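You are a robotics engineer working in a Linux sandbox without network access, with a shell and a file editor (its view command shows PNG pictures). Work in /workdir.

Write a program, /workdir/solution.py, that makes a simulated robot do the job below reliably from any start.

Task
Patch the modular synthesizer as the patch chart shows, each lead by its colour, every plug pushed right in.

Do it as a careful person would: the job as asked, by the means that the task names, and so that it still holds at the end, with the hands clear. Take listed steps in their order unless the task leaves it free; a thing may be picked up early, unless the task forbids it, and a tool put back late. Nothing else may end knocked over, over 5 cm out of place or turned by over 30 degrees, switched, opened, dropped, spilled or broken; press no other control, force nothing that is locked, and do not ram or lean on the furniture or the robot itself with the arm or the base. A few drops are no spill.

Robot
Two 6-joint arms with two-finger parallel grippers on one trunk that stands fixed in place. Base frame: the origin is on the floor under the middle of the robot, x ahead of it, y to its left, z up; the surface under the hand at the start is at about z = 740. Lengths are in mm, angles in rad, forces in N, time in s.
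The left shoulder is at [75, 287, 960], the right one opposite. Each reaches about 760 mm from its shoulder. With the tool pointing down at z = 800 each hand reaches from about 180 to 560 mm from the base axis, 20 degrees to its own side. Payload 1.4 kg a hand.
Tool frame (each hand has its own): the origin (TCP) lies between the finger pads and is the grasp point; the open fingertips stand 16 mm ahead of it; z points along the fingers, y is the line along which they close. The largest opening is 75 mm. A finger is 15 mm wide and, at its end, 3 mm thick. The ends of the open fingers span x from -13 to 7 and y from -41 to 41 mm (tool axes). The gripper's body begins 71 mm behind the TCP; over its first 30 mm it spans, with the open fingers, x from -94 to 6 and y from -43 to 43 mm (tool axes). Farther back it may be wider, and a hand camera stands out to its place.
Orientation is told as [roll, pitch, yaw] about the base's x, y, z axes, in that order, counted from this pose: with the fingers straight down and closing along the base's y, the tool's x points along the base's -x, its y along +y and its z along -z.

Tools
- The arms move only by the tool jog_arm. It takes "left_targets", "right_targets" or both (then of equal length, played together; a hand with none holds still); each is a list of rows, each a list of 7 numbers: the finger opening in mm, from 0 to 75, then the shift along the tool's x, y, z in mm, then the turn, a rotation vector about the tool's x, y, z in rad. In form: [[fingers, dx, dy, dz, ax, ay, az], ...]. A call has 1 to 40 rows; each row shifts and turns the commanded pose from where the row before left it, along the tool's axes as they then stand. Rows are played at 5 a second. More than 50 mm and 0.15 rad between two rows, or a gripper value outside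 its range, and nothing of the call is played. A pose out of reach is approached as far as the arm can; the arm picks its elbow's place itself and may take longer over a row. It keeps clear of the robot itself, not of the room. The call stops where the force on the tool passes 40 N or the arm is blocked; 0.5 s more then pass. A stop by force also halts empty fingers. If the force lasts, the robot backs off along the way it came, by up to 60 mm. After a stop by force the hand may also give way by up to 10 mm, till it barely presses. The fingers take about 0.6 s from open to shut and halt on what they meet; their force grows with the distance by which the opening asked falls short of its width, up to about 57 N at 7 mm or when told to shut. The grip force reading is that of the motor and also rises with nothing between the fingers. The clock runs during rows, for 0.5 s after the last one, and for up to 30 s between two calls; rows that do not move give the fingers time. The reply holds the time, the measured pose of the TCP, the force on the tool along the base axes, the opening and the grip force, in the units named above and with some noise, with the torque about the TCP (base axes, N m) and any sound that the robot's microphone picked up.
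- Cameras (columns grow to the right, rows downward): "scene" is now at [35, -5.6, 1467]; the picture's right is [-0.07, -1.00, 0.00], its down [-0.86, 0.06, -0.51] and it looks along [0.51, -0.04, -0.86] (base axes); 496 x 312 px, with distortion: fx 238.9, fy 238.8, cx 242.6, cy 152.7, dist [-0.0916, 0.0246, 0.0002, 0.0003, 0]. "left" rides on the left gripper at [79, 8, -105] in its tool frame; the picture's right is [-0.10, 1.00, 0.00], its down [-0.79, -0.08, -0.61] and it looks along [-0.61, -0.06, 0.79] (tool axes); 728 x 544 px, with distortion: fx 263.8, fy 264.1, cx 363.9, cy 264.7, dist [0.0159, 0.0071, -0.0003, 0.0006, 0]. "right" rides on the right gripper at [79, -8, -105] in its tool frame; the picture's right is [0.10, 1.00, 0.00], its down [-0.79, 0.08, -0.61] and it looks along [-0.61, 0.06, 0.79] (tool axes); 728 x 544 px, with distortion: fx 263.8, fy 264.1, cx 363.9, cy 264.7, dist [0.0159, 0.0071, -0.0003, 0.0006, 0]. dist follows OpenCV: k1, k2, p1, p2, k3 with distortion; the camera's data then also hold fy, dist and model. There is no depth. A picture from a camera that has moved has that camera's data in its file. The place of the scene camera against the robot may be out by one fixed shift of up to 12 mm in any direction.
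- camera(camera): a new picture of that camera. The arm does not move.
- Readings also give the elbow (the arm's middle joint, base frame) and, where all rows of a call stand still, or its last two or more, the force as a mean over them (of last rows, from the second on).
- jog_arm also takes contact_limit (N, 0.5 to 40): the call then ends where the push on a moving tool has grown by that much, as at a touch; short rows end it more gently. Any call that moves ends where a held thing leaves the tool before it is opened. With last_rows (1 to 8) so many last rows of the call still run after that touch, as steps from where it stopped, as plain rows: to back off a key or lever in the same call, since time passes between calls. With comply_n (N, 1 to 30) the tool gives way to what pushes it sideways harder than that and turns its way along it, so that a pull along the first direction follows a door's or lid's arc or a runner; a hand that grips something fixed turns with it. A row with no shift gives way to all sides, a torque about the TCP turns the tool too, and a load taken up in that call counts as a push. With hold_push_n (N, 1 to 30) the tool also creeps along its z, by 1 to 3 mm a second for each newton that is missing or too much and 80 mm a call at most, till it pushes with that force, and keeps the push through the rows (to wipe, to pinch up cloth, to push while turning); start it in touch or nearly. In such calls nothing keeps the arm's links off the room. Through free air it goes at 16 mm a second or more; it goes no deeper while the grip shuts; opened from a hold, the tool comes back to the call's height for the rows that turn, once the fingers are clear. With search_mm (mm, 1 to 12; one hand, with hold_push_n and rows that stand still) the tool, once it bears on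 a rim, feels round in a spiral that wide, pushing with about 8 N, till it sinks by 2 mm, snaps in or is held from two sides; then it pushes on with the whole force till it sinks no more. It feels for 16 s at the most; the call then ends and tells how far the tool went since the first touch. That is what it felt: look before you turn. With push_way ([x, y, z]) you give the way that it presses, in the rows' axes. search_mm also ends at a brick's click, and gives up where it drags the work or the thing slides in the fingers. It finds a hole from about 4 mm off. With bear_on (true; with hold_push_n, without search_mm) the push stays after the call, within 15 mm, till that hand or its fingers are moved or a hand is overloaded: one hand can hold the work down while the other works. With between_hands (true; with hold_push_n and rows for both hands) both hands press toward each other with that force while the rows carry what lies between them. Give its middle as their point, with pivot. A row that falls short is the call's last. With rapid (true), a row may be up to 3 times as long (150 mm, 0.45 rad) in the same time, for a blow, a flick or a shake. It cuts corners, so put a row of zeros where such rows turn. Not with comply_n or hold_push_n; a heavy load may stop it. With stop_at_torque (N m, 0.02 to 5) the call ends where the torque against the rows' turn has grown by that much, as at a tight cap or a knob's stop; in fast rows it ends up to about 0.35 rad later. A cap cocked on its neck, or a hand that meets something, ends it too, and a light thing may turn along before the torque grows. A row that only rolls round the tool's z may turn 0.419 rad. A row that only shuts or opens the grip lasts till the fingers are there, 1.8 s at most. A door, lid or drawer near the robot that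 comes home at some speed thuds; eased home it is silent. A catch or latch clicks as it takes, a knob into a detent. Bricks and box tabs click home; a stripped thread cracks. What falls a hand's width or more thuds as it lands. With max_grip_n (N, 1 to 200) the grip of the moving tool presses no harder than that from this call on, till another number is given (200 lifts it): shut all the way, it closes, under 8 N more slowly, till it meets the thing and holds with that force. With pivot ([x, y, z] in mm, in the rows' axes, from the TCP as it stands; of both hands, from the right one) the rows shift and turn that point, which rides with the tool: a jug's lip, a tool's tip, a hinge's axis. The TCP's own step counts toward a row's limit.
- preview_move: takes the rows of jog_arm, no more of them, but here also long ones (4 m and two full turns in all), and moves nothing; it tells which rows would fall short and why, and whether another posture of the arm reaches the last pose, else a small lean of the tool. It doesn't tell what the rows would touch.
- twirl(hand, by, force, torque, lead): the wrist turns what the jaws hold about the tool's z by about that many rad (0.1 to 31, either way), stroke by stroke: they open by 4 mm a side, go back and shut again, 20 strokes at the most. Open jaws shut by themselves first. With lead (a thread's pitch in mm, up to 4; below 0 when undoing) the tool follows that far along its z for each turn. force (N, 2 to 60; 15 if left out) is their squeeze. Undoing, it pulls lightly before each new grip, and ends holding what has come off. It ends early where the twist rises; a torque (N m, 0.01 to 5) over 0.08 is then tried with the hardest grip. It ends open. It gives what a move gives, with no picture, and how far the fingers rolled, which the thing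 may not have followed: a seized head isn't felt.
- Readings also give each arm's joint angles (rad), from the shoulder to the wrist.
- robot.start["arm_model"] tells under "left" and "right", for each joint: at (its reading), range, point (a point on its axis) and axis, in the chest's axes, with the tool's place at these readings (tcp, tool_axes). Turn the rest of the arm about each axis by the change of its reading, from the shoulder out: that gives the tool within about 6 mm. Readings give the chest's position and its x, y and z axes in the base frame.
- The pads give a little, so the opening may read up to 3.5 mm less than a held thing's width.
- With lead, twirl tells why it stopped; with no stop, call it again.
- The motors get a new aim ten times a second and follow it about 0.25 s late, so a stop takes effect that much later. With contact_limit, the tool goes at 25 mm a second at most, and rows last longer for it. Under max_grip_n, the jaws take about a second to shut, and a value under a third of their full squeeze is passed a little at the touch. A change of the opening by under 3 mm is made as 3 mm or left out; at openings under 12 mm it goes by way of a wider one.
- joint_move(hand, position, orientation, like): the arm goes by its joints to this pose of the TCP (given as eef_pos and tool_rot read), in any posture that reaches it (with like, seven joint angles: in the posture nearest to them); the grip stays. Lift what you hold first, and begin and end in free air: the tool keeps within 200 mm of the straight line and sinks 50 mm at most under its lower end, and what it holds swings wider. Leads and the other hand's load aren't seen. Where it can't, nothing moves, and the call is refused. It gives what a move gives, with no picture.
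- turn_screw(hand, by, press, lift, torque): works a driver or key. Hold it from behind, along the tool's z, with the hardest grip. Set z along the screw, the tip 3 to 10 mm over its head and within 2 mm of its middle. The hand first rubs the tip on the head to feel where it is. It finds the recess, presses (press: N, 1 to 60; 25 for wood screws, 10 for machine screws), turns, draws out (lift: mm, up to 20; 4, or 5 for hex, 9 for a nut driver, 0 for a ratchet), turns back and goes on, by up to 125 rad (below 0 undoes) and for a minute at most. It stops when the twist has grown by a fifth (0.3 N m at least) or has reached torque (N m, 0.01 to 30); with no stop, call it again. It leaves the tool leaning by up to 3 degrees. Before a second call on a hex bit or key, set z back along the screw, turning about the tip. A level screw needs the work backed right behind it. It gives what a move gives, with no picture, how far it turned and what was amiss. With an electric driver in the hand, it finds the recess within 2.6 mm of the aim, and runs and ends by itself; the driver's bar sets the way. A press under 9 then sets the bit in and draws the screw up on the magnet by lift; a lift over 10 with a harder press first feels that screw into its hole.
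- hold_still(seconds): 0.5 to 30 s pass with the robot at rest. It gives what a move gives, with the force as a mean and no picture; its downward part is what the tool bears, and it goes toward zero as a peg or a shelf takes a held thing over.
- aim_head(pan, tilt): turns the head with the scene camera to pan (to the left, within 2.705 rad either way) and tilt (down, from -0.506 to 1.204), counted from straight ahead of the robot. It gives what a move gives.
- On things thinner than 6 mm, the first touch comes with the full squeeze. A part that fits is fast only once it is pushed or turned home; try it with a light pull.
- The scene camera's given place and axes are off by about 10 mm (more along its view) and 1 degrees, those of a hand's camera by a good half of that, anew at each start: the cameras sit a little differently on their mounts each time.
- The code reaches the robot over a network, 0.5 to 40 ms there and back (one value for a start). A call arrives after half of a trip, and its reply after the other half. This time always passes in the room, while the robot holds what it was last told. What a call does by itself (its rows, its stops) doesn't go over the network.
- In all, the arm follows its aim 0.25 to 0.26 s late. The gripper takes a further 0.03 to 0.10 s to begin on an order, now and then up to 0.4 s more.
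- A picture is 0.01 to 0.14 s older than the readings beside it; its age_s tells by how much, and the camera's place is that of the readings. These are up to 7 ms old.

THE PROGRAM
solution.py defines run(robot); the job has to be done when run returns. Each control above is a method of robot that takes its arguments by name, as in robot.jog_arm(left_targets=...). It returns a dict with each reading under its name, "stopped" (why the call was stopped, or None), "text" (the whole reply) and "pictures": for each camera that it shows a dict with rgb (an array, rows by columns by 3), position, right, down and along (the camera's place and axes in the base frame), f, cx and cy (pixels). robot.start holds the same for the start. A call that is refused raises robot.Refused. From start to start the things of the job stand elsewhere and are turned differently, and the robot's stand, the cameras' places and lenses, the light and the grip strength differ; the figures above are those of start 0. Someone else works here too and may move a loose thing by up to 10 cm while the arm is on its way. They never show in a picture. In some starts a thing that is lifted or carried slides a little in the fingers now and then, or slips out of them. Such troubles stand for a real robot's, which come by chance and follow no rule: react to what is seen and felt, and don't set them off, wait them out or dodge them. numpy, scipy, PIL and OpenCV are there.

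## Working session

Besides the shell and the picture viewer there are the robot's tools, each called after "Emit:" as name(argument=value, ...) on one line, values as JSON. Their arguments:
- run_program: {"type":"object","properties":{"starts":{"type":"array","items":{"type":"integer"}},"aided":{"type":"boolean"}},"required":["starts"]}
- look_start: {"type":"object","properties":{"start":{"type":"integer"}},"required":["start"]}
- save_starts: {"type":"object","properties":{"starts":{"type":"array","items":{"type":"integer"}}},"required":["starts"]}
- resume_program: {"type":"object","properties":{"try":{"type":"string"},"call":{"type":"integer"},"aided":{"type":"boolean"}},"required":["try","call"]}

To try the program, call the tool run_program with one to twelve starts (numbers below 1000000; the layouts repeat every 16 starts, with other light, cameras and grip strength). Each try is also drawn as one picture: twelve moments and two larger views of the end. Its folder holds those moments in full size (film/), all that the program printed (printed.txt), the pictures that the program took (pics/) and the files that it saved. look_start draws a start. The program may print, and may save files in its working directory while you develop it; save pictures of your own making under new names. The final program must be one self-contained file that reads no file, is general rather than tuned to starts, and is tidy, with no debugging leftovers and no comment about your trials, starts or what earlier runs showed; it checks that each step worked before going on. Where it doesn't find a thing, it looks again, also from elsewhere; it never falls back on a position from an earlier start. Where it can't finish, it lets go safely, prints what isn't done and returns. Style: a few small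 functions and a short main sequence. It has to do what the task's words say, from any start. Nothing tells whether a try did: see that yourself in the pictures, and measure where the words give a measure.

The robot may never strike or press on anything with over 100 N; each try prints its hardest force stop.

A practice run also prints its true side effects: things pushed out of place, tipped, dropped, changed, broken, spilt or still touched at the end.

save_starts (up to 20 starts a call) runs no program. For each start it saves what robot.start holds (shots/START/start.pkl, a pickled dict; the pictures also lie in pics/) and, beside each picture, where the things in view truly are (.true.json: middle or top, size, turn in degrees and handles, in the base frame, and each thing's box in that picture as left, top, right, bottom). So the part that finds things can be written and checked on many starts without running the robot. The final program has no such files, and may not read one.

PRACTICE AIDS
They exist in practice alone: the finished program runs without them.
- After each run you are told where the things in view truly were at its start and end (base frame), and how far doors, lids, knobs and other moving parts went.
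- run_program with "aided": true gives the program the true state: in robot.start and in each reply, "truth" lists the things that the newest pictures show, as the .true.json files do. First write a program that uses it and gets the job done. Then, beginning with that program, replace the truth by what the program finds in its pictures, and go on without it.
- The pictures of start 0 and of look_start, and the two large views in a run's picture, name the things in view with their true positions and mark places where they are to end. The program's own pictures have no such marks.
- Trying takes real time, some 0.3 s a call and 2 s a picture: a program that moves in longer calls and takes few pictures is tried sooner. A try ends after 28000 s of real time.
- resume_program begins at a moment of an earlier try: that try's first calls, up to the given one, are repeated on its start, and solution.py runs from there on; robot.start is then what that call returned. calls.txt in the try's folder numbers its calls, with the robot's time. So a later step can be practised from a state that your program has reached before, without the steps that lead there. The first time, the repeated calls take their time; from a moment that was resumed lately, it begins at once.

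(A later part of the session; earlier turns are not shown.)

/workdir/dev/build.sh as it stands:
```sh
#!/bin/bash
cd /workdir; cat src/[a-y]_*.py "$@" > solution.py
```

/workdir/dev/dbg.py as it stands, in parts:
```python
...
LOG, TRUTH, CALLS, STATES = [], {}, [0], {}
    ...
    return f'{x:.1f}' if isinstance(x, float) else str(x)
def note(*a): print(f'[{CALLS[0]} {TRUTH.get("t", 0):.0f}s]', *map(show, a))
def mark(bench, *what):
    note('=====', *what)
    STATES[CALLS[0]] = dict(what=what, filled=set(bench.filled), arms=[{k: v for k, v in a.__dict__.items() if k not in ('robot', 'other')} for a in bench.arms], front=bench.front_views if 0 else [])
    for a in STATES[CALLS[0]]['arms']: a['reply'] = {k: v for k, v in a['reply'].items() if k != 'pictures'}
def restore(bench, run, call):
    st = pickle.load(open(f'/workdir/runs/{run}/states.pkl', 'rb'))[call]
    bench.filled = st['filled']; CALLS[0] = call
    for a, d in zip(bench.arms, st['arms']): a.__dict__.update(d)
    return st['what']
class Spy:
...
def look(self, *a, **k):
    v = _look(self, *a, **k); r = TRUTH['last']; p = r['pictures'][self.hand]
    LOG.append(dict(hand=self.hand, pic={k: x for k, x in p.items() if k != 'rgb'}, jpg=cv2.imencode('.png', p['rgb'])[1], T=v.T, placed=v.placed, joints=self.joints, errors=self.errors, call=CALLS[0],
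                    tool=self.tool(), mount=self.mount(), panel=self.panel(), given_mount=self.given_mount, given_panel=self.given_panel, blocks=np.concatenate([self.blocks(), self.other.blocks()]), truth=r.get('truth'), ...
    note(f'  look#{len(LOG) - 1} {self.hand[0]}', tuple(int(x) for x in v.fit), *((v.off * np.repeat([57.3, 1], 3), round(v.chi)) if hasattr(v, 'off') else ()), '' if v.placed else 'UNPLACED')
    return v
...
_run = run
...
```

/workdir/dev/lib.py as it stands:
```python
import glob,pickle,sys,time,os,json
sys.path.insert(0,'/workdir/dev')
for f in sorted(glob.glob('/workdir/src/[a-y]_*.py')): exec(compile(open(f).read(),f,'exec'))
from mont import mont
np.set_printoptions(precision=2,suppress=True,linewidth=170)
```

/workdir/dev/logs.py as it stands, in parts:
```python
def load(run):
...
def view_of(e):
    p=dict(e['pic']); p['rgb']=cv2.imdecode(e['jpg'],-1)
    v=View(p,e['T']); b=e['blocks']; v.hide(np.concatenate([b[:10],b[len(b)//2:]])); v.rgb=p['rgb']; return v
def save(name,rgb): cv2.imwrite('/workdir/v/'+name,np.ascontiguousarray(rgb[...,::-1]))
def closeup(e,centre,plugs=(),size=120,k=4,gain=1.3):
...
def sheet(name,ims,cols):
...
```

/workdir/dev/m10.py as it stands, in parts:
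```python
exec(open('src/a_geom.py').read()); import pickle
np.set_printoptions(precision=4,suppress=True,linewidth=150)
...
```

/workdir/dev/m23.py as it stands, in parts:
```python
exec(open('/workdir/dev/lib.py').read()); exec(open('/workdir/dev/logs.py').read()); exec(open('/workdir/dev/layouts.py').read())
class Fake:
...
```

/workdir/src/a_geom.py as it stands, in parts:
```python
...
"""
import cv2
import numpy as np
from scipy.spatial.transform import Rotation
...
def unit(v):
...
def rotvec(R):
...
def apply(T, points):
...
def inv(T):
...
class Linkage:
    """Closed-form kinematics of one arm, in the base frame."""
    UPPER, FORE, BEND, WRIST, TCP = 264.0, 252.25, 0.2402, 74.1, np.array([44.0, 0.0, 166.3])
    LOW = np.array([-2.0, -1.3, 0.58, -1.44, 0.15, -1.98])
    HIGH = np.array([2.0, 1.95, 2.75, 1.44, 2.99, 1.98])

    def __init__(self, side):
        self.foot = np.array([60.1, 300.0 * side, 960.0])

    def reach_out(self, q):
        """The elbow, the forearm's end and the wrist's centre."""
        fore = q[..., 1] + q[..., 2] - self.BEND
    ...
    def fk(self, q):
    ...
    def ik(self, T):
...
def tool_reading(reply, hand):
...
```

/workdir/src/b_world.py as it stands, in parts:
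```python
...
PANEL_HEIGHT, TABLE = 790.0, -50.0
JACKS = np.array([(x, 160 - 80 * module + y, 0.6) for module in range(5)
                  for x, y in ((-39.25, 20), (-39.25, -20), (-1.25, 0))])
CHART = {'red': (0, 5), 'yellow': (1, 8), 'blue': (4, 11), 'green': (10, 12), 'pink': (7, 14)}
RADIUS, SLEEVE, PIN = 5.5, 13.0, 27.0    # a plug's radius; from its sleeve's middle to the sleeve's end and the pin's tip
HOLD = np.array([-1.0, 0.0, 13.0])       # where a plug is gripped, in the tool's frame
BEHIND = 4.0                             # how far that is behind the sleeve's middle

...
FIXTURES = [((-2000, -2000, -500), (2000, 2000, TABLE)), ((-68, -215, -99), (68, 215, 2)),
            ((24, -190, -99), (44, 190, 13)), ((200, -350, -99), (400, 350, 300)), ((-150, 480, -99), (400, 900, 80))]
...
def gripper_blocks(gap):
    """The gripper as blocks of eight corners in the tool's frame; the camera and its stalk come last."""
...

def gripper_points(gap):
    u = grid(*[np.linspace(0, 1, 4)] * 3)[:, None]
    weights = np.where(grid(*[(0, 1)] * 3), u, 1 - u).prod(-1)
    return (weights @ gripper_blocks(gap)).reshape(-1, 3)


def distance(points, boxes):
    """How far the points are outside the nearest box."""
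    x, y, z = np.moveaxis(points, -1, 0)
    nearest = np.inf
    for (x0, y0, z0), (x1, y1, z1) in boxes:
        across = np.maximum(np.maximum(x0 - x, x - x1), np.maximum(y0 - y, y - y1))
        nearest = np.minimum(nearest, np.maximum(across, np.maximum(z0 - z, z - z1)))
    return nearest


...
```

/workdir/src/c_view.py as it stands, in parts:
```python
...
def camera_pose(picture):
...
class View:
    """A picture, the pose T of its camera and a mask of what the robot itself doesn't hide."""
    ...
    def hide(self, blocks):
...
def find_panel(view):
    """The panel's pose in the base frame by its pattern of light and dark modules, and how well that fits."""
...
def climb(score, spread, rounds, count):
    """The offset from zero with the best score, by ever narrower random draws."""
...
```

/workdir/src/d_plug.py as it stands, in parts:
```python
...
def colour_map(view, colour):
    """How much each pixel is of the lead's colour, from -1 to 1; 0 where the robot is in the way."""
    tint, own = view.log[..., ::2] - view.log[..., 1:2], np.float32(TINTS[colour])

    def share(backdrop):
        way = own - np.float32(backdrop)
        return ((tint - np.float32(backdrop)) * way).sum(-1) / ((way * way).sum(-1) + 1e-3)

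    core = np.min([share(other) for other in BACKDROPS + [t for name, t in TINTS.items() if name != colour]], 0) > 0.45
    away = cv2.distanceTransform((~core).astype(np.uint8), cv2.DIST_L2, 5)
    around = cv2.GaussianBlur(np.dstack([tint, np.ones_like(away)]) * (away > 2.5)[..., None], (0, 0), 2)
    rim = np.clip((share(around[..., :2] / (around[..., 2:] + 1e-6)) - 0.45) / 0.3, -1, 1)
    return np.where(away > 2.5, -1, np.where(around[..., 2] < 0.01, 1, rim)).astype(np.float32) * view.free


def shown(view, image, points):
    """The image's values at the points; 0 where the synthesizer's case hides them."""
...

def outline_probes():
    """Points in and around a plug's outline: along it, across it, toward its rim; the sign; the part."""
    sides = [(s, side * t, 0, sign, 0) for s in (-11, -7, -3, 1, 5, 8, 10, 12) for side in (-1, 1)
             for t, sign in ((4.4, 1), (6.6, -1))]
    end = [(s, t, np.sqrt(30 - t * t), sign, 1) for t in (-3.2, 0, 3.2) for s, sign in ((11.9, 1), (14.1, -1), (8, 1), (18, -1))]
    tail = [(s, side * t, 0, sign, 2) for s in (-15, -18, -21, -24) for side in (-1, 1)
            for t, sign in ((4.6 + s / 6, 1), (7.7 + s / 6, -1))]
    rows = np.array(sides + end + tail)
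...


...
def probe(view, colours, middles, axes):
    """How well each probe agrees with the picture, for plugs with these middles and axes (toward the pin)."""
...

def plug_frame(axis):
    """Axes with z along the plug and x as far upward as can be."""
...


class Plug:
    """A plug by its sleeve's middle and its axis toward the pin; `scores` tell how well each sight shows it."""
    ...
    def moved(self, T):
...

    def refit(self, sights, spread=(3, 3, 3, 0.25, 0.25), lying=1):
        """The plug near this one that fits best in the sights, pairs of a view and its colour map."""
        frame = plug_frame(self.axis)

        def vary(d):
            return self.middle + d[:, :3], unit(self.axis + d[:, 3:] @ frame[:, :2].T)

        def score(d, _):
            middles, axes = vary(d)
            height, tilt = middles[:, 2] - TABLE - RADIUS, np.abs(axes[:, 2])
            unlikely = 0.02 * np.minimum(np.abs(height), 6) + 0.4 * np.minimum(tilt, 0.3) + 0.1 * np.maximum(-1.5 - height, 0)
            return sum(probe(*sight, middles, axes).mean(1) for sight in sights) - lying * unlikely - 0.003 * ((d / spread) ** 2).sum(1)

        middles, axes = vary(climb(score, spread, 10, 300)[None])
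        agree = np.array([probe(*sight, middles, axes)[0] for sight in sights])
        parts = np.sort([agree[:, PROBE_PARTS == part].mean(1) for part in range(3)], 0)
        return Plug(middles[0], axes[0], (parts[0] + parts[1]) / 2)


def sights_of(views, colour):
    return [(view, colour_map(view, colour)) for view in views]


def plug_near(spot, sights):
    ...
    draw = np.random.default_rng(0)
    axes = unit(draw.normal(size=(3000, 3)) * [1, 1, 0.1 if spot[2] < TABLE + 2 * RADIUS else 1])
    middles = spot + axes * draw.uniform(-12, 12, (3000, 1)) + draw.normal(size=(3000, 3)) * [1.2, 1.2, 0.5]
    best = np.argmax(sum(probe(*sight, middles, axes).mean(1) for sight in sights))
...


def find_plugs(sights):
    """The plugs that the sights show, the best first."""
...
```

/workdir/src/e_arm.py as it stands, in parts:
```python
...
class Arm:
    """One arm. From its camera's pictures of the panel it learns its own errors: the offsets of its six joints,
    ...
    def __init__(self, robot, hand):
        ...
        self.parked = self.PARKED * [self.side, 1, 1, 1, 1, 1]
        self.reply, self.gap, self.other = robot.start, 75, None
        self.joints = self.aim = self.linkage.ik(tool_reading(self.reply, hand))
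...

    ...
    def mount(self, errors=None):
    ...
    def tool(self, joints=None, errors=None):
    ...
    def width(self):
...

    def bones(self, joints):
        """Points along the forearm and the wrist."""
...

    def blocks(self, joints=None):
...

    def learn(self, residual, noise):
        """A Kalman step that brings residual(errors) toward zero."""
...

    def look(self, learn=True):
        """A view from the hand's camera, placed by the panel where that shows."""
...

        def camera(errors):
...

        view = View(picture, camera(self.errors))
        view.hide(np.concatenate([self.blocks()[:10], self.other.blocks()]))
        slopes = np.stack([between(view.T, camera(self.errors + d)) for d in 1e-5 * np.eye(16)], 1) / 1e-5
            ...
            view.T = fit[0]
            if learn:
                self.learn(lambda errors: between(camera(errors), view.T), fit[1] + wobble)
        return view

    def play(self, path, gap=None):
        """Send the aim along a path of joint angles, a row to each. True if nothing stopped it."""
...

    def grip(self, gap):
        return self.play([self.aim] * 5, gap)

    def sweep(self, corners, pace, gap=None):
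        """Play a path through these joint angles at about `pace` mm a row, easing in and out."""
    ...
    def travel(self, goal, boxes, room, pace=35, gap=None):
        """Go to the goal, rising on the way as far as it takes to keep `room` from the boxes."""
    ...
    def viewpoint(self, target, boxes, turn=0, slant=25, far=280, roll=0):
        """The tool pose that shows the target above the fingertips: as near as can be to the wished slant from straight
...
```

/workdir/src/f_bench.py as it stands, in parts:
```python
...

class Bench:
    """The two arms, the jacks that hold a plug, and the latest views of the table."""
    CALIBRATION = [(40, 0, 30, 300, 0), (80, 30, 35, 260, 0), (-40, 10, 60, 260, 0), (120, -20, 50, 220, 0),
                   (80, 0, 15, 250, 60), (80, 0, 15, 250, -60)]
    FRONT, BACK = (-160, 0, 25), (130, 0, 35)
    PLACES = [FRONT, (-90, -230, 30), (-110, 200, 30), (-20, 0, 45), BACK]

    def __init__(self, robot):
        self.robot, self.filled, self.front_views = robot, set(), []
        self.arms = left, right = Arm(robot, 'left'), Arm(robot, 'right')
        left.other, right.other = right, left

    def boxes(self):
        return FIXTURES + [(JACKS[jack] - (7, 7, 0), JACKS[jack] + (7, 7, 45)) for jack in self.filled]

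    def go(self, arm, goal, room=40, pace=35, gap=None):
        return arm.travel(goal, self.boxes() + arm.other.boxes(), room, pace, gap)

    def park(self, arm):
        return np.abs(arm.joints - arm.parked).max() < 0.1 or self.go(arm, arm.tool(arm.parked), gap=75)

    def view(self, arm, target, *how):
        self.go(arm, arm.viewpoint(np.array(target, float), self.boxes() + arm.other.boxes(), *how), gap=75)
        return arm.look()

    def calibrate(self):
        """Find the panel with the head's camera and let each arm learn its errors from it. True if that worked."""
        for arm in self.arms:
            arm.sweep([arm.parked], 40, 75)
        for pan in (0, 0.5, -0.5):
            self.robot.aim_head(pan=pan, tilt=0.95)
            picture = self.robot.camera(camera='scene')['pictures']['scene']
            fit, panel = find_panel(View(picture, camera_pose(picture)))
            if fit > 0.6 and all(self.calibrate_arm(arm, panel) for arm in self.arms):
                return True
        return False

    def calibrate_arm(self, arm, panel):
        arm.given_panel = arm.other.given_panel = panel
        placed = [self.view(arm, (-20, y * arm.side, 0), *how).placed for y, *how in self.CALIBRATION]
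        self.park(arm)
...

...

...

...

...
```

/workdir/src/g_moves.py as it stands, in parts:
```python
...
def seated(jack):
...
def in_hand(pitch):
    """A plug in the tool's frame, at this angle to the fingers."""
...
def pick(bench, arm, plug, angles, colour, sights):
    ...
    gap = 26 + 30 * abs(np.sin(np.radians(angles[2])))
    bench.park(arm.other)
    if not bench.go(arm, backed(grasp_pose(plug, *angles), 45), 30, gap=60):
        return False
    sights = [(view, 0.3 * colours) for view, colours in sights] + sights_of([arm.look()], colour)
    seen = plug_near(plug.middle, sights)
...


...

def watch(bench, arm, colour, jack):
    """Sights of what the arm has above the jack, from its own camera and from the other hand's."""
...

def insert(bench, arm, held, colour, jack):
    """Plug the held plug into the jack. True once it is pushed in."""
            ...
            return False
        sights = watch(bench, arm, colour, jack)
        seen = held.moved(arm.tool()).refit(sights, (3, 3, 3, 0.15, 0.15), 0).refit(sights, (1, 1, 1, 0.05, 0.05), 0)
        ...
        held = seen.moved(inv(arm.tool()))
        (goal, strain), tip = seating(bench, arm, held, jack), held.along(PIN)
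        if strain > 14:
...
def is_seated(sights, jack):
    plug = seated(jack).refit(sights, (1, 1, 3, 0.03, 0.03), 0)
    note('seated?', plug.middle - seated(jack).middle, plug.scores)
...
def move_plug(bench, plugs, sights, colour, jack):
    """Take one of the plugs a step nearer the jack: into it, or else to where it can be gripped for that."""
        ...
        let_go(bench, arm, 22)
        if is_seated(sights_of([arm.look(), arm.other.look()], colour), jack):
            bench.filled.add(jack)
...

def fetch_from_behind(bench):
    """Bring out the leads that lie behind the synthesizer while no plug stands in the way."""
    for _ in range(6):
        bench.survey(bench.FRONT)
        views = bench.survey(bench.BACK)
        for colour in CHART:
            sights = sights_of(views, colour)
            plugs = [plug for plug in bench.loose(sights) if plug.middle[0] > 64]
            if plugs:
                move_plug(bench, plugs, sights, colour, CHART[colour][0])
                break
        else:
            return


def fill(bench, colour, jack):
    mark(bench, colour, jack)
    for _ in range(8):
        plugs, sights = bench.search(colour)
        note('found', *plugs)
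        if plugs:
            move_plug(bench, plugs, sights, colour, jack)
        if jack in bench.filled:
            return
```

View /workdir/runs/011_start1/film.png

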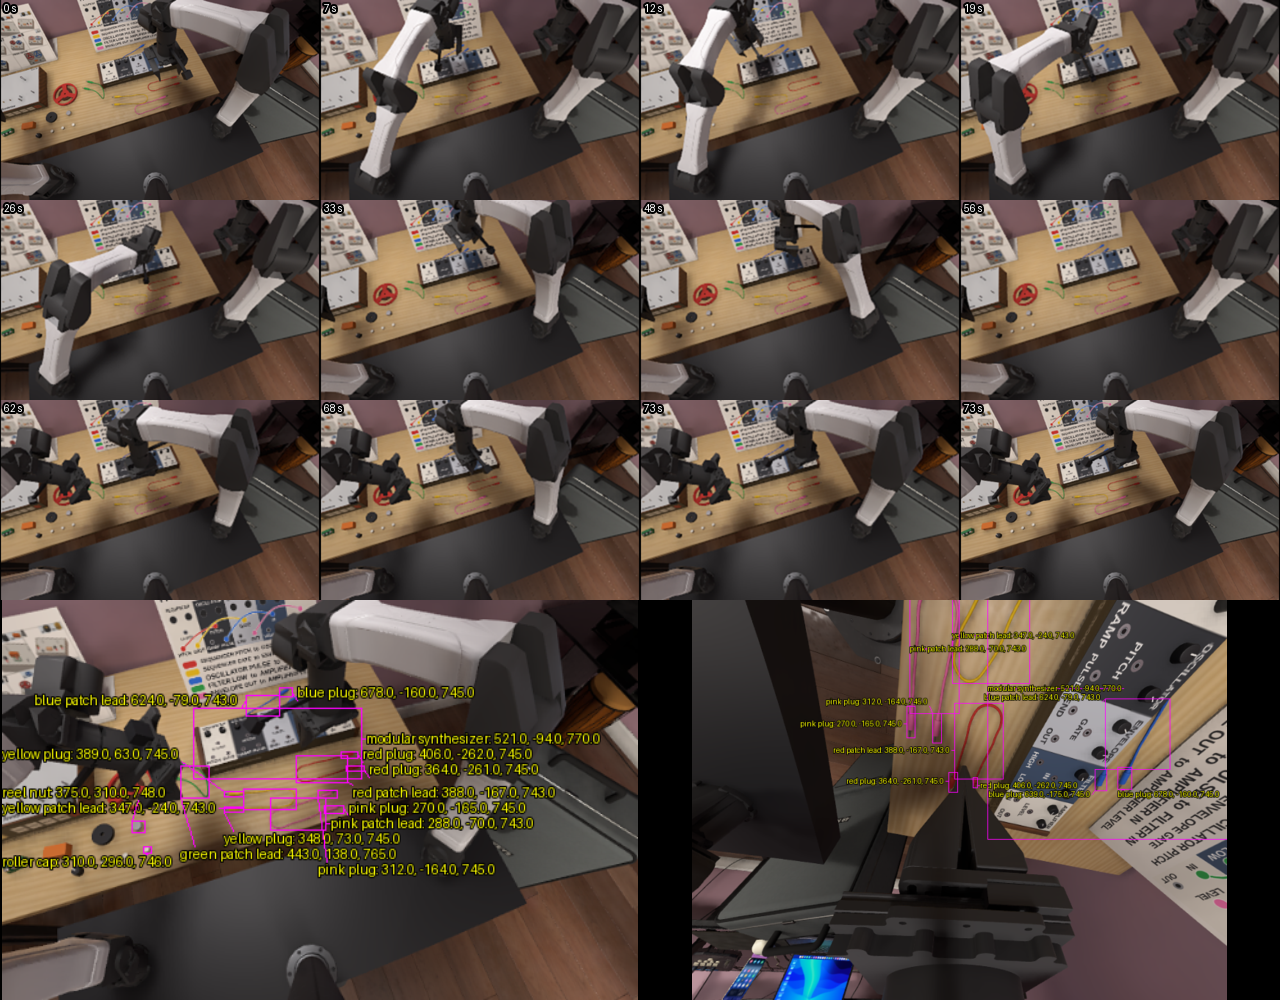

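```bash
cd /workdir && python3 - <<'E'
p='src/d_plug.py'; s=open(p).read()
s=s.replace('from -1 to 1; 0 where the robot is in the way.','from -1 to 1.').replace(".astype(np.float32) * view.free",".astype(np.float32)")
i=s.index("def outline_probes"); j=s.index("def plug_frame")
s=s[:i]+'''# Points on a plug's outline (along it, across it, toward its rim), the way out there, and the part: side, end, tail.
OUTLINE = np.array([(s, 5.25 * side, 0, 0, side, 0, 0) for s in (-11, -6, -1, 4, 8, 11.5) for side in (-1, 1)]
                   + [(SLEEVE, t, np.sqrt(27.5 - t * t), 1, 0, 0, 1) for t in (-3.4, -2, -0.7, 0.7, 2, 3.4)]
                   + [(s, (5.4 + s / 7.2) * side, 0, 0, side, 0, 2) for s in (-16, -19, -22, -25) for side in (-1, 1)])


def agreement(view, colours, middles, axes):
    """How well each outline point lies on an edge of the colour, for plugs with these middles and axes."""
    ray = middles - view.T[:3, 3]
    across = unit(np.cross(axes, ray))
    rim = np.cross(across, axes) * -np.sign((axes * ray).sum(-1, keepdims=True))
    pixel = np.linalg.norm(ray[0]) / view.focal[0]
    probes = OUTLINE[:, None, :3] + OUTLINE[:, None, 3:6] * np.array([[-pixel], [pixel], [-2.4], [3]])
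    values = shown(view, colours, middles[:, None] + probes.reshape(-1, 3) @ np.stack([axes, across, rim], 1))
    return values.reshape(len(ray), -1, 4) @ [0.25, -0.25, 0.25, -0.25]


'''+s[j:]
i=s.index("    def refit"); j=s.index("def sights_of")
s=s[:i]+'''    def refit(self, sights, spread=(3, 3, 3, 0.25, 0.25), lying=1):
        """The plug near this one that fits best in the sights, pairs of a view and its colour map. The spread is in
        depth, across and along the plug as the last sight shows it, then in tilt, the first two ways."""
        across = unit(np.cross(self.axis, self.middle - sights[-1][0].T[:3, 3]))
        frame = np.array([np.cross(across, self.axis), across, self.axis])

        def vary(d):
            return self.middle + d[:, :3] @ frame, unit(self.axis + d[:, 3:] @ frame[:2])

        def score(d, _):
            middles, axes = vary(d)
            height, tilt = middles[:, 2] - TABLE - RADIUS, np.abs(axes[:, 2])
            unlikely = 0.02 * np.minimum(np.abs(height), 6) + 0.4 * np.minimum(tilt, 0.3) + 0.1 * np.maximum(-1.5 - height, 0)
            fit = sum(agreement(*sight, middles, axes).mean(1) for sight in sights)
            return fit - lying * unlikely - 0.005 * ((d / spread) ** 2).sum(1)

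        middles, axes = vary(climb(score, spread, 9, 240)[None])
        agree = np.array([agreement(*sight, middles, axes)[0] for sight in sights])
        parts = np.sort([agree[:, OUTLINE[:, 6] == part].mean(1) for part in range(3)], 0)
        return Plug(middles[0], axes[0], (parts[0] + parts[1]) / 2)


'''+s[j:]
s=s.replace("probe(*sight","agreement(*sight").replace("size=(3000, 3)","size=(1500, 3)").replace("(3000, 1)","(1500, 1)")
open(p,'w').write(s)

p='src/e_arm.py'; s=open(p).read()
i=s.index("    def bones"); j=s.index("    def learn")
s=s[:i]+s[j:]
s=s.replace("view.hide(np.concatenate([self.blocks()[:10], self.other.blocks()]))","view.hide(apply(self.tool(), gripper_blocks(self.width())[:10]))")
s=s.replace("self.reply, self.gap, self.other = robot.start, 75, None","self.reply, self.gap = robot.start, 75")
s=s.replace("def look(self, learn=True)","def look(self)").replace("            if learn:\n                self.learn","            self.learn")
open(p,'w').write(s)

p='src/a_geom.py'; s=open(p).read()
s=s.replace("[-2.0, -1.3, 0.58","[-2.0, -0.4, 0.58")
open(p,'w').write(s)

p='src/b_world.py'; s=open(p).read()
s=s.replace("def gripper_points(gap):","@functools.lru_cache()\ndef gripper_points(gap):")
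s=s.replace("x, y, z = np.moveaxis(points, -1, 0)\n    nearest","x, y, z = np.moveaxis(points, -1, 0).astype(np.float32, order='C')\n    nearest").replace("in boxes:","in np.float32(boxes):")
open(p,'w').write(s)
p='src/a_geom.py'; s=open(p).read()
s=s.replace("import cv2\n","import functools\n\nimport cv2\n")
open(p,'w').write(s)

p='src/f_bench.py'; s=open(p).read()
s=s[:s.index("class Bench")]+'''class Bench:
    """The two arms, of which one at a time is out; the jacks that hold a plug; the latest views of the table."""
    CALIBRATION = [(40, 0, 30, 300, 0), (80, 30, 35, 260, 0), (-40, 10, 60, 260, 0), (120, -20, 50, 220, 0),
                   (80, 0, 15, 250, 60), (80, 0, 15, 250, -60)]

    def __init__(self, robot):
        self.robot, self.filled, self.views = robot, set(), []
        self.arms = Arm(robot, 'left'), Arm(robot, 'right')
        self.out = None

    def boxes(self):
        return FIXTURES + [(JACKS[jack] - (7, 7, 0), JACKS[jack] + (7, 7, 45)) for jack in self.filled]

    def park(self):
        if self.out:
            self.out.travel(self.out.tool(self.out.parked), self.boxes(), 60, 45, 75)
        self.out = None

    def go(self, arm, goal, room=50, pace=45, gap=None):
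        if arm is not self.out:
            self.park()
        self.out = arm
        return arm.travel(goal, self.boxes(), room, pace, gap)

    def view(self, arm, target, *how):
        self.go(arm, arm.viewpoint(np.array(target, float), self.boxes(), *how), gap=75)
        return arm.look()

    def calibrate(self):
        """Find the panel with the head's camera and let each arm learn its errors from it. True if that worked."""
        for arm in self.arms:
            arm.sweep([arm.parked], 45, 75)
        for pan in (0, 0.5, -0.5):
            self.robot.aim_head(pan=pan, tilt=0.95)
            picture = self.robot.camera(camera='scene')['pictures']['scene']
            fit, panel = find_panel(View(picture, camera_pose(picture)))
            if fit > 0.6 and all(self.calibrate_arm(arm, panel) for arm in self.arms):
                return True
        return False

    def calibrate_arm(self, arm, panel):
        arm.given_panel = panel
        return sum(self.view(arm, (-20, y * arm.side, 0), *how).placed for y, *how in self.CALIBRATION) >= 4

    def survey(self, x, y, turn=0, arm=None):
        """A view of this place on the table; by the arm that is out, unless it is far on the other side."""
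        aside = apply(self.arms[0].panel(), np.array([x, y, 0]))[1]
        arm = arm or max(self.arms, key=lambda arm: arm.side * aside + 240 * (arm is self.out))
        view = self.view(arm, (x, y, TABLE), turn, 30, 310)
        if x < 0:
            self.views = self.views[-2:] + [view]
        return view

    def loose(self, sights):
        """The plugs in the sights that aren't in a jack already."""
        return [plug for plug in find_plugs(sights)
                if all(np.linalg.norm(plug.middle - seated(jack).middle) > 22 for jack in self.filled)]

    def search(self, colour, places):
        """Look at place after place till a loose plug of this colour shows well."""
        sights, plugs = [], []
        for place in places:
            sights += sights_of([self.survey(*place)], colour)
            plugs = self.loose(sights[-4:])
            if plugs and plugs[0].score() > 0.62:
                break
        return plugs, sights[-4:]

    def clutter(self, points):
        """How much lies on the table at these points, from 0 to 1."""
        amounts = np.zeros(points.shape[:-1])
        for view in self.views:
            tint = view.log[..., ::2] - view.log[..., 1:2]
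            odd = np.linalg.norm((tint - np.float32([0.27, -0.4])) / np.float32([0.25, 0.4]), axis=-1) > 1
            seen = shown(view, (2 * odd.astype(np.float32) - 1) * view.free, points)
            amounts = np.where(seen != 0, seen, amounts)
        return (amounts + 1) / 2
'''
open(p,'w').write(s)

p='src/g_moves.py'; s=open(p).read()
s=s.replace("    bench.park(arm.other)\n    if not bench.go","    if not bench.go").replace("        bench.park(arm.other)\n","")
i=s.index("def watch"); j=s.index("def insert")
s=s[:i]+'''def measure_held(arm, held, colour):
    """The held plug in the tool's frame, as the hand's camera sees it against the panel."""
    view = arm.look()
    expected = held.moved(view.T @ inv(arm.mount()))
    seen = expected.refit(sights_of([view], colour), (0.05, 1.5, 4, 0.002, 0.06), 0)
    note('free fit', seen.refit(sights_of([view], colour), (3, 1, 1, 0.2, 0.05), 0).moved(arm.mount() @ inv(view.T)))
    return seen.moved(inv(arm.tool()))


'''+s[j:]
i=s.index("        sights = watch("); j=s.index("        (goal, strain), tip")
s=s[:i]+"        held = measure_held(arm, held, colour)\n        note('held', held)\n        mark(bench, 'hover', arm.hand, colour, jack, held.middle, held.axis)\n"+s[j:]
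s=s.replace("sights_of([arm.look(), arm.other.look()], colour)","sights_of([arm.look()], colour)").replace("(1, 1, 3, 0.03, 0.03)","(0.1, 1.5, 3, 0.002, 0.03)")
i=s.index("def fetch_from_behind")
s=s[:i]+'''def fetch_from_behind(bench):
    """Bring out the leads that lie behind the synthesizer while no plug stands in the way."""
    for _ in range(6):
        bench.survey(-160, 0)
        views = [bench.survey(130, 0), bench.survey(130, -140)]
        for colour in CHART:
            sights = sights_of(views, colour)
            plugs = [plug for plug in bench.loose(sights) if plug.middle[0] > 64]
            if plugs:
                move_plug(bench, plugs, sights, colour, CHART[colour][0])
                break
        else:
            return


def fill(bench, colour, jack):
    y = JACKS[CHART[colour][0]][1]
    for _ in range(3):
        mark(bench, colour, jack)
        plugs, sights = bench.search(colour, [(-130, y / 2, 0), (-110, y, 40), (-120, -200), (-140, 200), (130, 0)])
        note('found', *plugs)
        if plugs:
            move_plug(bench, plugs, sights, colour, jack)
        if jack in bench.filled:
            return
'''
open(p,'w').write(s)

p='dev/dbg.py'; s=open(p).read()
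s=s.replace("if k not in ('robot', 'other')} for a in bench.arms], front=bench.front_views if 0 else [])","if k not in ('robot', 'linkage')} for a in bench.arms], out=bench.out and bench.out.hand)")
s=s.replace("bench.filled = st['filled'];","bench.filled = st['filled']; bench.out = {a.hand: a for a in bench.arms}.get(st['out']);")
s=s.replace("blocks=np.concatenate([self.blocks(), self.other.blocks()])","blocks=apply(self.tool(), gripper_blocks(self.width()))")
s=s.replace("    note('=====', *what)","    note('=====', *what[:4])")
open(p,'w').write(s)
p='dev/logs.py'; s=open(p).read()
s=s.replace("v.hide(np.concatenate([b[:10],b[len(b)//2:]]))","v.hide(b[:10])")
open(p,'w').write(s)
E
cat > dev/m24.py <<'E'
exec(open('/workdir/dev/lib.py').read()); exec(open('/workdir/dev/logs.py').read())
L=load('017_start1'); ims=[]
for i in (15,17):
    e=L[i]; v=view_of(e); S=sights_of([v],'red'); C=v.T@inv(e['mount'])
    t0=time.time(); p=in_hand(58).moved(C).refit(S,(0.05,1.5,4,0.002,0.06),0); print(time.time()-t0)
    f=p.refit(S,(3,1,1,.2,.05),0)
    for x in (p,f): y=x.moved(inv(C)); print(y.middle,y.axis,y.scores)
    ims.append(closeup(e,p.middle,[p],130,5))
sheet('a.png',ims,2)
for idx in ((12,),(13,),(12,13)):
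    t0=time.time(); print(idx,[(p.middle,p.axis,p.scores) for p in find_plugs(sights_of([view_of(L[i]) for i in idx],'red'))],time.time()-t0)
E
python3 dev/m24.py
```

```text
0.03556680679321289
[ 7.02  0.05 18.01] [ 0.85 -0.01  0.53] [0.73]
[ 5.75  0.27 21.16] [ 0.97 -0.03  0.25] [0.84]
0.03624582290649414
[ 6.24  0.56 17.48] [0.85 0.02 0.53] [0.73]
[ 5.45  0.79 20.29] [0.94 0.01 0.35] [0.82]
(12,) [(array([-154.86, -164.46,  -44.48]), array([-0.06, -1.  ,  0.03]), array([0.74]))] 0.6726295948028564
(13,) [(array([-154.26, -165.16,  -44.5 ]), array([ 0.02, -1.  ,  0.  ]), array([0.9])), (array([-112.4 , -166.43,  -44.52]), array([ 0.03, -1.  ,  0.  ]), array([0.8]))] 0.5150439739227295
(12, 13) [(array([-154.61, -164.79,  -44.51]), array([-0.05, -1.  ,  0.06]), array([0.74, 0.89])), (array([-112.4 , -166.43,  -44.52]), array([ 0.03, -1.  ,  0.  ]), array([0. , 0.8]))] 1.0084221363067627
```

View /workdir/v/a.png

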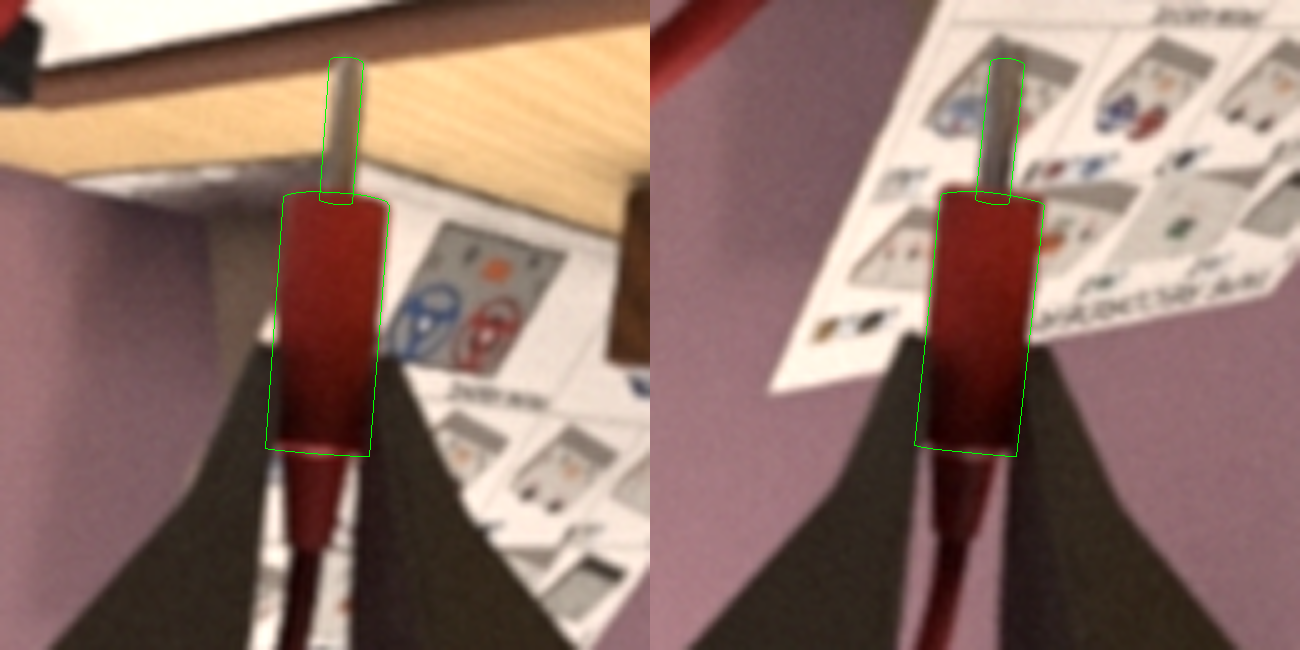

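```bash
cd /workdir && sed -i 's/(s, 5.25 \* side, 0, 0, side, 0, 0)/(s, (5.2 + s \/ 55) * side, 0, 0, side, 0, 0)/' src/d_plug.py && sed -i 's/^BEHIND = 4.0 /BEHIND = 1.0 /' src/b_world.py && python3 dev/m24.py | head -6; cat > dev/x2.py <<'E'

def run(robot):
    bench = Bench(robot)
    bench.calibrate()
    mark(bench, 'calibrated')
    for colour in ('red',):
        for jack in CHART[colour]:
            fill(bench, colour, jack)
            if jack not in bench.filled: return
    mark(bench, 'end')
E
sed -i 's/^    for _ in range(3):\n        if not holds/XX/' src/g_moves.py; dev/build.sh dev/x2.py dev/dbg.py
```

```text
0.05640554428100586
[ 7.01  0.14 18.  ] [ 0.85 -0.02  0.53] [0.73]
[ 5.69  0.29 21.32] [ 0.97 -0.03  0.26] [0.84]
0.06088089942932129
[ 6.25  0.59 17.48] [0.85 0.01 0.53] [0.72]
[ 5.12  0.88 20.93] [0.91 0.01 0.41] [0.8]
```

Emit:
run_program(starts=[1], aided=true)

```text
start 1: the program crashed; ended at 70 s after 28 calls; force stops 0; side effects: none; picture: runs/018_start1/film.png
truly, at the start (base frame, mm): red patch lead middle [388.0, -167.0, 743.0]; red plug middle [406.0, -262.0, 745.0], turned 178.0 degrees; red plug middle [364.0, -261.0, 745.0], turned 178.0 degrees; yellow patch lead middle [347.0, -24.0, 743.0]; yellow plug middle [348.0, 73.0, 745.0], turned -14.0 degrees; yellow plug middle [389.0, 63.0, 745.0], turned -14.0 degrees; blue patch lead middle [624.0, -79.0, 743.0]; blue plug middle [678.0, -160.0, 745.0], turned -158.0 degrees; blue plug middle [639.0, -175.0, 745.0], turned -158.0 degrees; green patch lead middle [443.0, 138.0, 765.0]; green plug middle [487.0, 208.0, 745.0], turned -32.0 degrees; green plug middle [522.0, 185.0, 745.0], turned -32.0 degrees; pink patch lead middle [288.0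, -70.0, 743.0]; pink plug middle [312.0, -164.0, 745.0], turned -177.0 degrees; pink plug middle [270.0, -165.0, 745.0], turned -178.0 degrees; speed knob middle [308.0, 465.0, 748.0], turned -40.0 degrees
truly, at the end (base frame, mm): red patch lead middle [388.0, -167.0, 743.0]; red plug middle [406.0, -262.0, 745.0], turned 178.0 degrees; red plug middle [364.0, -261.0, 745.0], turned 178.0 degrees; yellow patch lead middle [347.0, -24.0, 743.0]; yellow plug middle [348.0, 73.0, 745.0], turned -14.0 degrees; yellow plug middle [389.0, 63.0, 745.0], turned -14.0 degrees; blue patch lead middle [624.0, -79.0, 743.0]; blue plug middle [678.0, -160.0, 745.0], turned -158.0 degrees; blue plug middle [639.0, -175.0, 745.0], turned -158.0 degrees; green patch lead middle [443.0, 138.0, 765.0]; green plug middle [487.0, 208.0, 745.0], turned -32.0 degrees; green plug middle [522.0, 185.0, 745.0], turned -32.0 degrees; pink patch lead middle [288.0, -70.0, 743.0]; pink plug middle [312.0, -164.0, 745.0], turned -177.0 degrees; pink plug middle [270.0, -165.0, 745.0], turned -178.0 degrees; modular synthesizer middle [521.0, -94.0, 770.0], turned -90.0 degrees
.py", line 74, in <module>
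  File "solution.py", line 984, in run
    try: _run(Spy(robot))
         ~~~~^^^^^^^^^^^^
  File "solution.py", line 929, in run
    bench.calibrate()
    ~~~~~~~~~~~~~~~^^
  File "solution.py", line 641, in calibrate
    if fit > 0.6 and all(self.calibrate_arm(arm, panel) for arm in self.arms):
                     ~~~^^^^^^^^^^^^^^^^^^^^^^^^^^^^^^^^^^^^^^^^^^^^^^^^^^^^^
  File "solution.py", line 641, in <genexpr>
    if fit > 0.6 and all(self.calibrate_arm(arm, panel) for arm in self.arms):
                         ~~~~~~~~~~~~~~~~~~^^^^^^^^^^^^
  File "solution.py", line 647, in calibrate_arm
    return sum(self.view(arm, (-20, y * arm.side, 0), *how).placed for y, *how in self.CALIBRATION) >= 4
           ~~~^^^^^^^^^^^^^^^^^^^^^^^^^^^^^^^^^^^^^^^^^^^^^^^^^^^^^^^^^^^^^^^^^^^^^^^^^^^^^^^^^^^^^
  File "solution.py", line 647, in <genexpr>
    return sum(self.view(arm, (-20, y * arm.side, 0), *how).placed for y, *how in self.CALIBRATION) >= 4
               ~~~~~~~~~^^^^^^^^^^^^^^^^^^^^^^^^^^^^^^^^^^^
  File "solution.py", line 630, in view
    self.go(arm, arm.viewpoint(np.array(target, float), self.boxes(), *how), gap=75)
    ~~~~~~~^^^^^^^^^^^^^^^^^^^^^^^^^^^^^^^^^^^^^^^^^^^^^^^^^^^^^^^^^^^^^^^^^^^^^^^^^
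  File "solution.py", line 627, in go
    return arm.travel(goal, self.boxes(), room, pace, gap)
           ~~~~~~~~~~^^^^^^^^^^^^^^^^^^^^^^^^^^^^^^^^^^^^^
  File "solution.py", line 556, in travel
    return self.sweep(self.solve(poses[1:]) + self.sag, pace, gap)
           ~~~~~~~~~~^^^^^^^^^^^^^^^^^^^^^^^^^^^^^^^^^^^^^^^^^^^^^
  File "solution.py", line 539, in sweep
    return self.play(np.stack([np.interp(at, cost, angles) for angles in corners.T], 1), gap)
           ~~~~~~~~~^^^^^^^^^^^^^^^^^^^^^^^^^^^^^^^^^^^^^^^^^^^^^^^^^^^^^^^^^^^^^^^^^^^^^^^^^
  File "solution.py", line 976, in play
    ok = _play(self, *a, **k)
  File "solution.py", line 523, in play
    self.reply = self.robot.jog_arm(**{self.hand + '_targets': rows.tolist()})
                 ~~~~~~~~~~~~~~~~~~^^^^^^^^^^^^^^^^^^^^^^^^^^^^^^^^^^^^^^^^^^^
  File "solution.py", line 959, in call
    r = getattr(s.r, name)(**k); CALLS[0] += 1; TRUTH['last'] = r
           ~~~~~~~~~~~~^^
Refused: row 9 steps farther than a row can; nothing moved
```

```bash
cd /workdir && python3 - <<'E'
p='src/e_arm.py'; s=open(p).read()
i=s.index("    def play("); j=s.index("    def grip(")
s=s[:i]+'''    def rows(self, path):
        poses = self.linkage.fk(np.vstack([self.aim, path]))
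        steps = inv(poses[:-1]) @ poses[1:]
        return np.c_[np.full(len(path), self.gap), steps[:, :3, 3], rotvec(steps[:, :3, :3])]

    def play(self, path, gap=None):
        """Send the aim along a path of joint angles, a row to each unless it is too far. True if nothing stopped it."""
        self.gap = self.gap if gap is None else gap
        parts = (np.linalg.norm(self.rows(path)[:, 1:].reshape(-1, 2, 3), axis=2) / (46, 0.138)).max(1).astype(int) + 1
        path = np.concatenate([np.linspace(a, b, n + 1)[1:] for a, b, n in zip([self.aim, *path], path, parts)])
        for part in np.array_split(path, len(path) // 40 + 1):
            self.reply = self.robot.jog_arm(**{self.hand + '_targets': self.rows(part).tolist()})
            self.joints, self.aim = self.linkage.ik(tool_reading(self.reply, self.hand)), part[-1]
            if self.reply['stopped'] or 'out of reach' in self.reply['text']:
                self.aim = self.joints
                return False
        return True

'''+s[j:]
open(p,'w').write(s)
p='src/g_moves.py'; s=open(p).read()
s=s.replace("""    note('free fit', seen.refit(sights_of([view], colour), (3, 1, 1, 0.2, 0.05), 0).moved(arm.mount() @ inv(view.T)))\n""","")
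open(p,'w').write(s)
p='dev/dbg.py'; s=open(p).read()
s=s.replace("    try: _run(Spy(robot))\n","    try: _run(Spy(robot))\n    except Exception:\n        import traceback; print(''.join(l for l in traceback.format_exc().splitlines(True) if '^' not in l)[-900:])\n")
s=s.replace("def note(*a): print(f'[{CALLS[0]} {TRUTH.get(\"t\", 0):.0f}s]', *map(show, a))","OUT = open('notes.txt', 'w')\ndef note(*a): print(f'[{CALLS[0]} {TRUTH.get(\"t\", 0):.0f}s]', *map(show, a), file=OUT, flush=True)")
open(p,'w').write(s)
E
dev/build.sh dev/x2.py dev/dbg.py
```

```text
(no output)
```

Emit:
run_program(starts=[1], aided=true)

```text
start 1: the program ran to its end; ended at 367 s after 121 calls; force stops 1, the hardest at 40 N; side effects: none; picture: runs/019_start1/film.png
truly, at the start (base frame, mm): red patch lead middle [388.0, -167.0, 743.0]; red plug middle [406.0, -262.0, 745.0], turned 178.0 degrees; red plug middle [364.0, -261.0, 745.0], turned 178.0 degrees; yellow patch lead middle [347.0, -24.0, 743.0]; yellow plug middle [348.0, 73.0, 745.0], turned -14.0 degrees; yellow plug middle [389.0, 63.0, 745.0], turned -14.0 degrees; blue patch lead middle [624.0, -79.0, 743.0]; blue plug middle [678.0, -160.0, 745.0], turned -158.0 degrees; blue plug middle [639.0, -175.0, 745.0], turned -158.0 degrees; green patch lead middle [443.0, 138.0, 765.0]; green plug middle [487.0, 208.0, 745.0], turned -32.0 degrees; green plug middle [522.0, 185.0, 745.0], turned -32.0 degrees; pink patch lead middle [288.0, -70.0, 743.0]; pink plug middle [312.0, -164.0, 745.0], turned -177.0 degrees; pink plug middle [270.0, -165.0, 745.0], turned -178.0 degrees; speed knob middle [308.0, 465.0, 748.0], turned -40.0 degrees
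truly, at the end (base frame, mm): red patch lead middle [454.0, 34.0, 803.0]; red plug middle [392.0, 110.0, 746.0], turned 37.0 degrees; yellow patch lead middle [347.0, -25.0, 743.0]; yellow plug middle [348.0, 73.0, 745.0], turned -12.0 degrees; yellow plug middle [385.0, 63.0, 746.0], turned -11.0 degrees; blue patch lead middle [624.0, -79.0, 743.0]; blue plug middle [678.0, -160.0, 745.0], turned -158.0 degrees; green patch lead middle [462.0, 141.0, 760.0]; green plug middle [495.0, 223.0, 746.0], turned -12.0 degrees; green plug middle [527.0, 195.0, 746.0], turned -17.0 degrees; pink patch lead middle [288.0, -70.0, 743.0]; pink plug middle [312.0, -164.0, 745.0], turned -177.0 degrees; pink plug middle [270.0, -165.0, 745.0], turned -178.0 degrees; reel nut middle [375.0, 310.0, 748.0], turned -90.0 degrees; roller cap middle [310.0, 348.0, 746.0], turned -90.0 degrees; full reel middle [490.0, 319.0, 746.0], turned -90.0 degrees
real s 285 cpu 53
```

```bash
cd /workdir; cut -c1-170 runs/019_start1/notes.txt | tail -n +12
```

```text
[30 76s]   look#11 r (164, 170, 14) [ 0.1  0.2 -0.2 -0.4 -0.9 -2.3] 5 
[30 76s] ===== calibrated
[30 76s] ===== red 0
[32 79s]   look#12 r (146, 146, 7) [-0.4 -0.2 -0.1  0.2 -1.1 -0.2] 4 
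[34 84s]   look#13 r (55, 55, 5) [-0.3 -0.2 -0.1 -1.  -0.9  0.5] 3 
[36 92s]   look#14 r (149, 149, 1) [ 0.4 -0.   0.2  1.1  0.5  1. ] 4 
[36 92s] found P([-155.1 -165.8 -44.5] [ -1 -100  0] [ 0 0 92]) P([-113.1 -166.3 -44.5] [ -1 -100  0] [ 0 0 90])
[36 92s] grasp 4.0 right P([-155.1 -165.8 -44.5] [ -1 -100  0] [ 0 0 92]) [58.  0.  0.] True
[38 103s]   look#15 r (43, 45, 8) [ 0.5 -0.5 -0.4  0.  -0.4 -1. ] 9 
[38 103s] close P([-155.1 -165.8 -44.5] [ -1 -100  0] [ 0 0 92]) P([-155.5 -166.5 -44.4] [ -3 -100  0] [ 0 0 26 90])
[41 112s] down [-1.8  2.4  2.7]
[42 114s] gap 9.6
[48 135s]   look#16 r (46, 55, 3) [-0.6 -0.3  0.  -0.6  0.6 -0.6] 7 
[48 135s] held P([ 4.  1.7 16.1] [85 -2 53] [72])
[48 135s] ===== hover right red 0
[51 140s] hover [-0.7  0.1  8.3]
[52 145s] touch [ 0.6  0.5 -0.5]
[53 146s] feel 0 [ 0.5  0.  -0.8]
[54 149s] feel 1 [ 0.6  0.2 -1.4]
[55 152s] feel 2 [ 0.7  0.3 -1.6]
[56 155s] feel 3 [ 1.5  0.9 -2.6]
[57 158s] feel 4 [ 1.3  1.7 -3.6]
[58 161s] feel 5 [ 1.7  1.4 -3.6]
[59 164s] feel 6 [ 2.5  0.8 -2.1]
[62 170s]   look#17 r (44, 55, 4) [-0.3 -0.1 -0.   0.9 -1.6 -1.3] 7 
[62 170s] held P([ 4.6 -0.5 16.2] [85 -2 53] [73])
[62 170s] ===== hover right red 0
[68 179s] hover [0.2 0.8 9.3]
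[69 183s] touch [-0.6 -0.4 -1.1]
[70 185s] feel 0 [-0.9 -0.8 -1.8]
[71 188s] feel 1 [-0.6 -1.5 -2. ]
[72 190s] feel 2 [ 0.2 -1.5 -2.3]
[73 193s] feel 3 [ 0.2 -1.9 -2.3]
[74 196s] feel 4 [ 0.5 -1.8 -2.3]
[75 199s] feel 5 [ 1.5 -1.  -2.6]
[76 202s] feel 6 [ 1.4 -0.4 -2.7]
[78 208s]   STOP right ['stops so far: 1, the hardest at 40 N', 'stopped in row 14 (right hand): the force on the tool passed its limit at 40 N (the readings are from aft
[78 208s]    ['heard: snap']
[78 208s] push 22 [  1.5   1.6 -15.6]
[81 214s]   look#18 r (65, 83, 0) [-0.1 -0.   0.   0.4 -0.7 -0.5] 1 
[81 214s] seated? [-0.   0.1  0.6] [0.8]
[81 214s] ===== red 5
[83 219s]   look#19 r (144, 150, 7) [-0.1 -0.2 -0.  -0.  -0.4  0.2] 1 
[85 225s]   look#20 r (53, 55, 5) [-0.2 -0.1 -0.2 -0.4 -0.6 -0.2] 2 
[87 236s]   look#21 r (149, 151, 2) [ 0.3 -0.1  0.2  0.7  0.4  0.4] 4 
[87 236s] found P([-79.8 146.2 -26.9] [-56 17 -81] [62 81 85]) P([-76.5 153.2 -40.1] [-78 -45 43] [32 74 3]) P([ 42.9 315.4 -44.5] [-54 -84  0] [ 0 -1 69])
[87 236s] grasp 21.1 left P([ 42.9 315.4 -44.5] [-54 -84  0] [ 0 -1 69]) [ 90.   0. 200.] False
[90 255s]   look#22 l (0, 0, 0) UNPLACED
[90 255s] close P([ 42.9 315.4 -44.5] [-54 -84  0] [ 0 -1 69]) P([ 44.2 317. -44.5] [-50 -86  0] [ 0 0 20 0])
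[90 255s] ===== red 5
[92 262s]   look#23 l (164, 167, 5) [ 0.1 -0.2  0.3  0.7  0.2 -0.1] 2 
[94 267s]   look#24 l (151, 161, 3) [-0.2 -0.2  0.   0.2 -0.7  1.2] 3 
[94 267s] found P([-79.5 146.2 -29.4] [-63 19 -75] [69 83]) P([127.6 31.3 -44.5] [-79 61  0] [ 0 55]) P([193.6 -21.3 -44.5] [ 74 -67  0] [ 0 52]) P([149.5 162.6 -44.5] [-
[94 267s] grasp 23.7 left P([-79.5 146.2 -29.4] [-63 19 -75] [69 83]) [ 90. -15.   0.] False
[96 277s]   look#25 l (120, 154, 0) [-0.1 -0.3  0.2  0.4  1.1  0.3] 2 
[96 277s] close P([-79.5 146.2 -29.4] [-63 19 -75] [69 83]) P([-80.3 147.5 -27.4] [-56 14 -82] [18 24 61])
[99 288s] down [ 1.4  2.7 -0. ]
[100 290s] gap 9.9
[102 299s] rest P([-160.  210.  -44.5] [26 97 0] [])
[107 325s] ===== red 5
[109 328s]   look#26 l (162, 167, 4) [ 0.1  0.   0.2  0.4 -0.2 -0.4] 1 
[109 328s] found P([-146.1 199.2 -44.5] [-67 74  0] [92])
[109 328s] grasp 20.0 left P([-146.1 199.2 -44.5] [-67 74  0] [92]) [90.  0.  0.] False
[111 332s]   look#27 l (25, 26, 1) UNPLACED
[111 332s] close P([-146.1 199.2 -44.5] [-67 74  0] [92]) P([-147.4 199.5 -44. ] [-66 75 -4] [25 75])
[114 340s] down [ 1.4  0.5 -0.3]
[115 342s] gap 9.9
[117 348s] rest P([-185.  210.  -44.5] [50 87 0] [])
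```

```bash
cd /workdir && tail -n 4 runs/019_start1/notes.txt; cat > dev/v.py <<'E'
# usage: v.py run x y z size k idx...
exec(open('/workdir/dev/lib.py').read()); exec(open('/workdir/dev/logs.py').read())
a=sys.argv; L=load(a[1]); c=[float(x) for x in a[2:5]]; size,k=int(a[5]),int(a[6])
ims=[]
for i in a[7:]:
    im=closeup(L[int(i)],c,[],size,k,1.2)[::-1,::-1].copy(); cv2.putText(im,i,(4,16),0,0.6,(255,255,0),2); ims.append(im)
sheet('a.png',ims,min(len(ims),1500//(size*k)))
E
python3 dev/v.py 019_start1 -70 170 20 240 2 18 19 21 23 25 26
```

```text
[111 332s] close P([-146.1 199.2 -44.5] [-67 74  0] [92]) P([-147.4 199.5 -44. ] [-66 75 -4] [25 75])
[114 340s] down [ 1.4  0.5 -0.3]
[115 342s] gap 9.9
[117 348s] rest P([-185.  210.  -44.5] [50 87 0] [])
```

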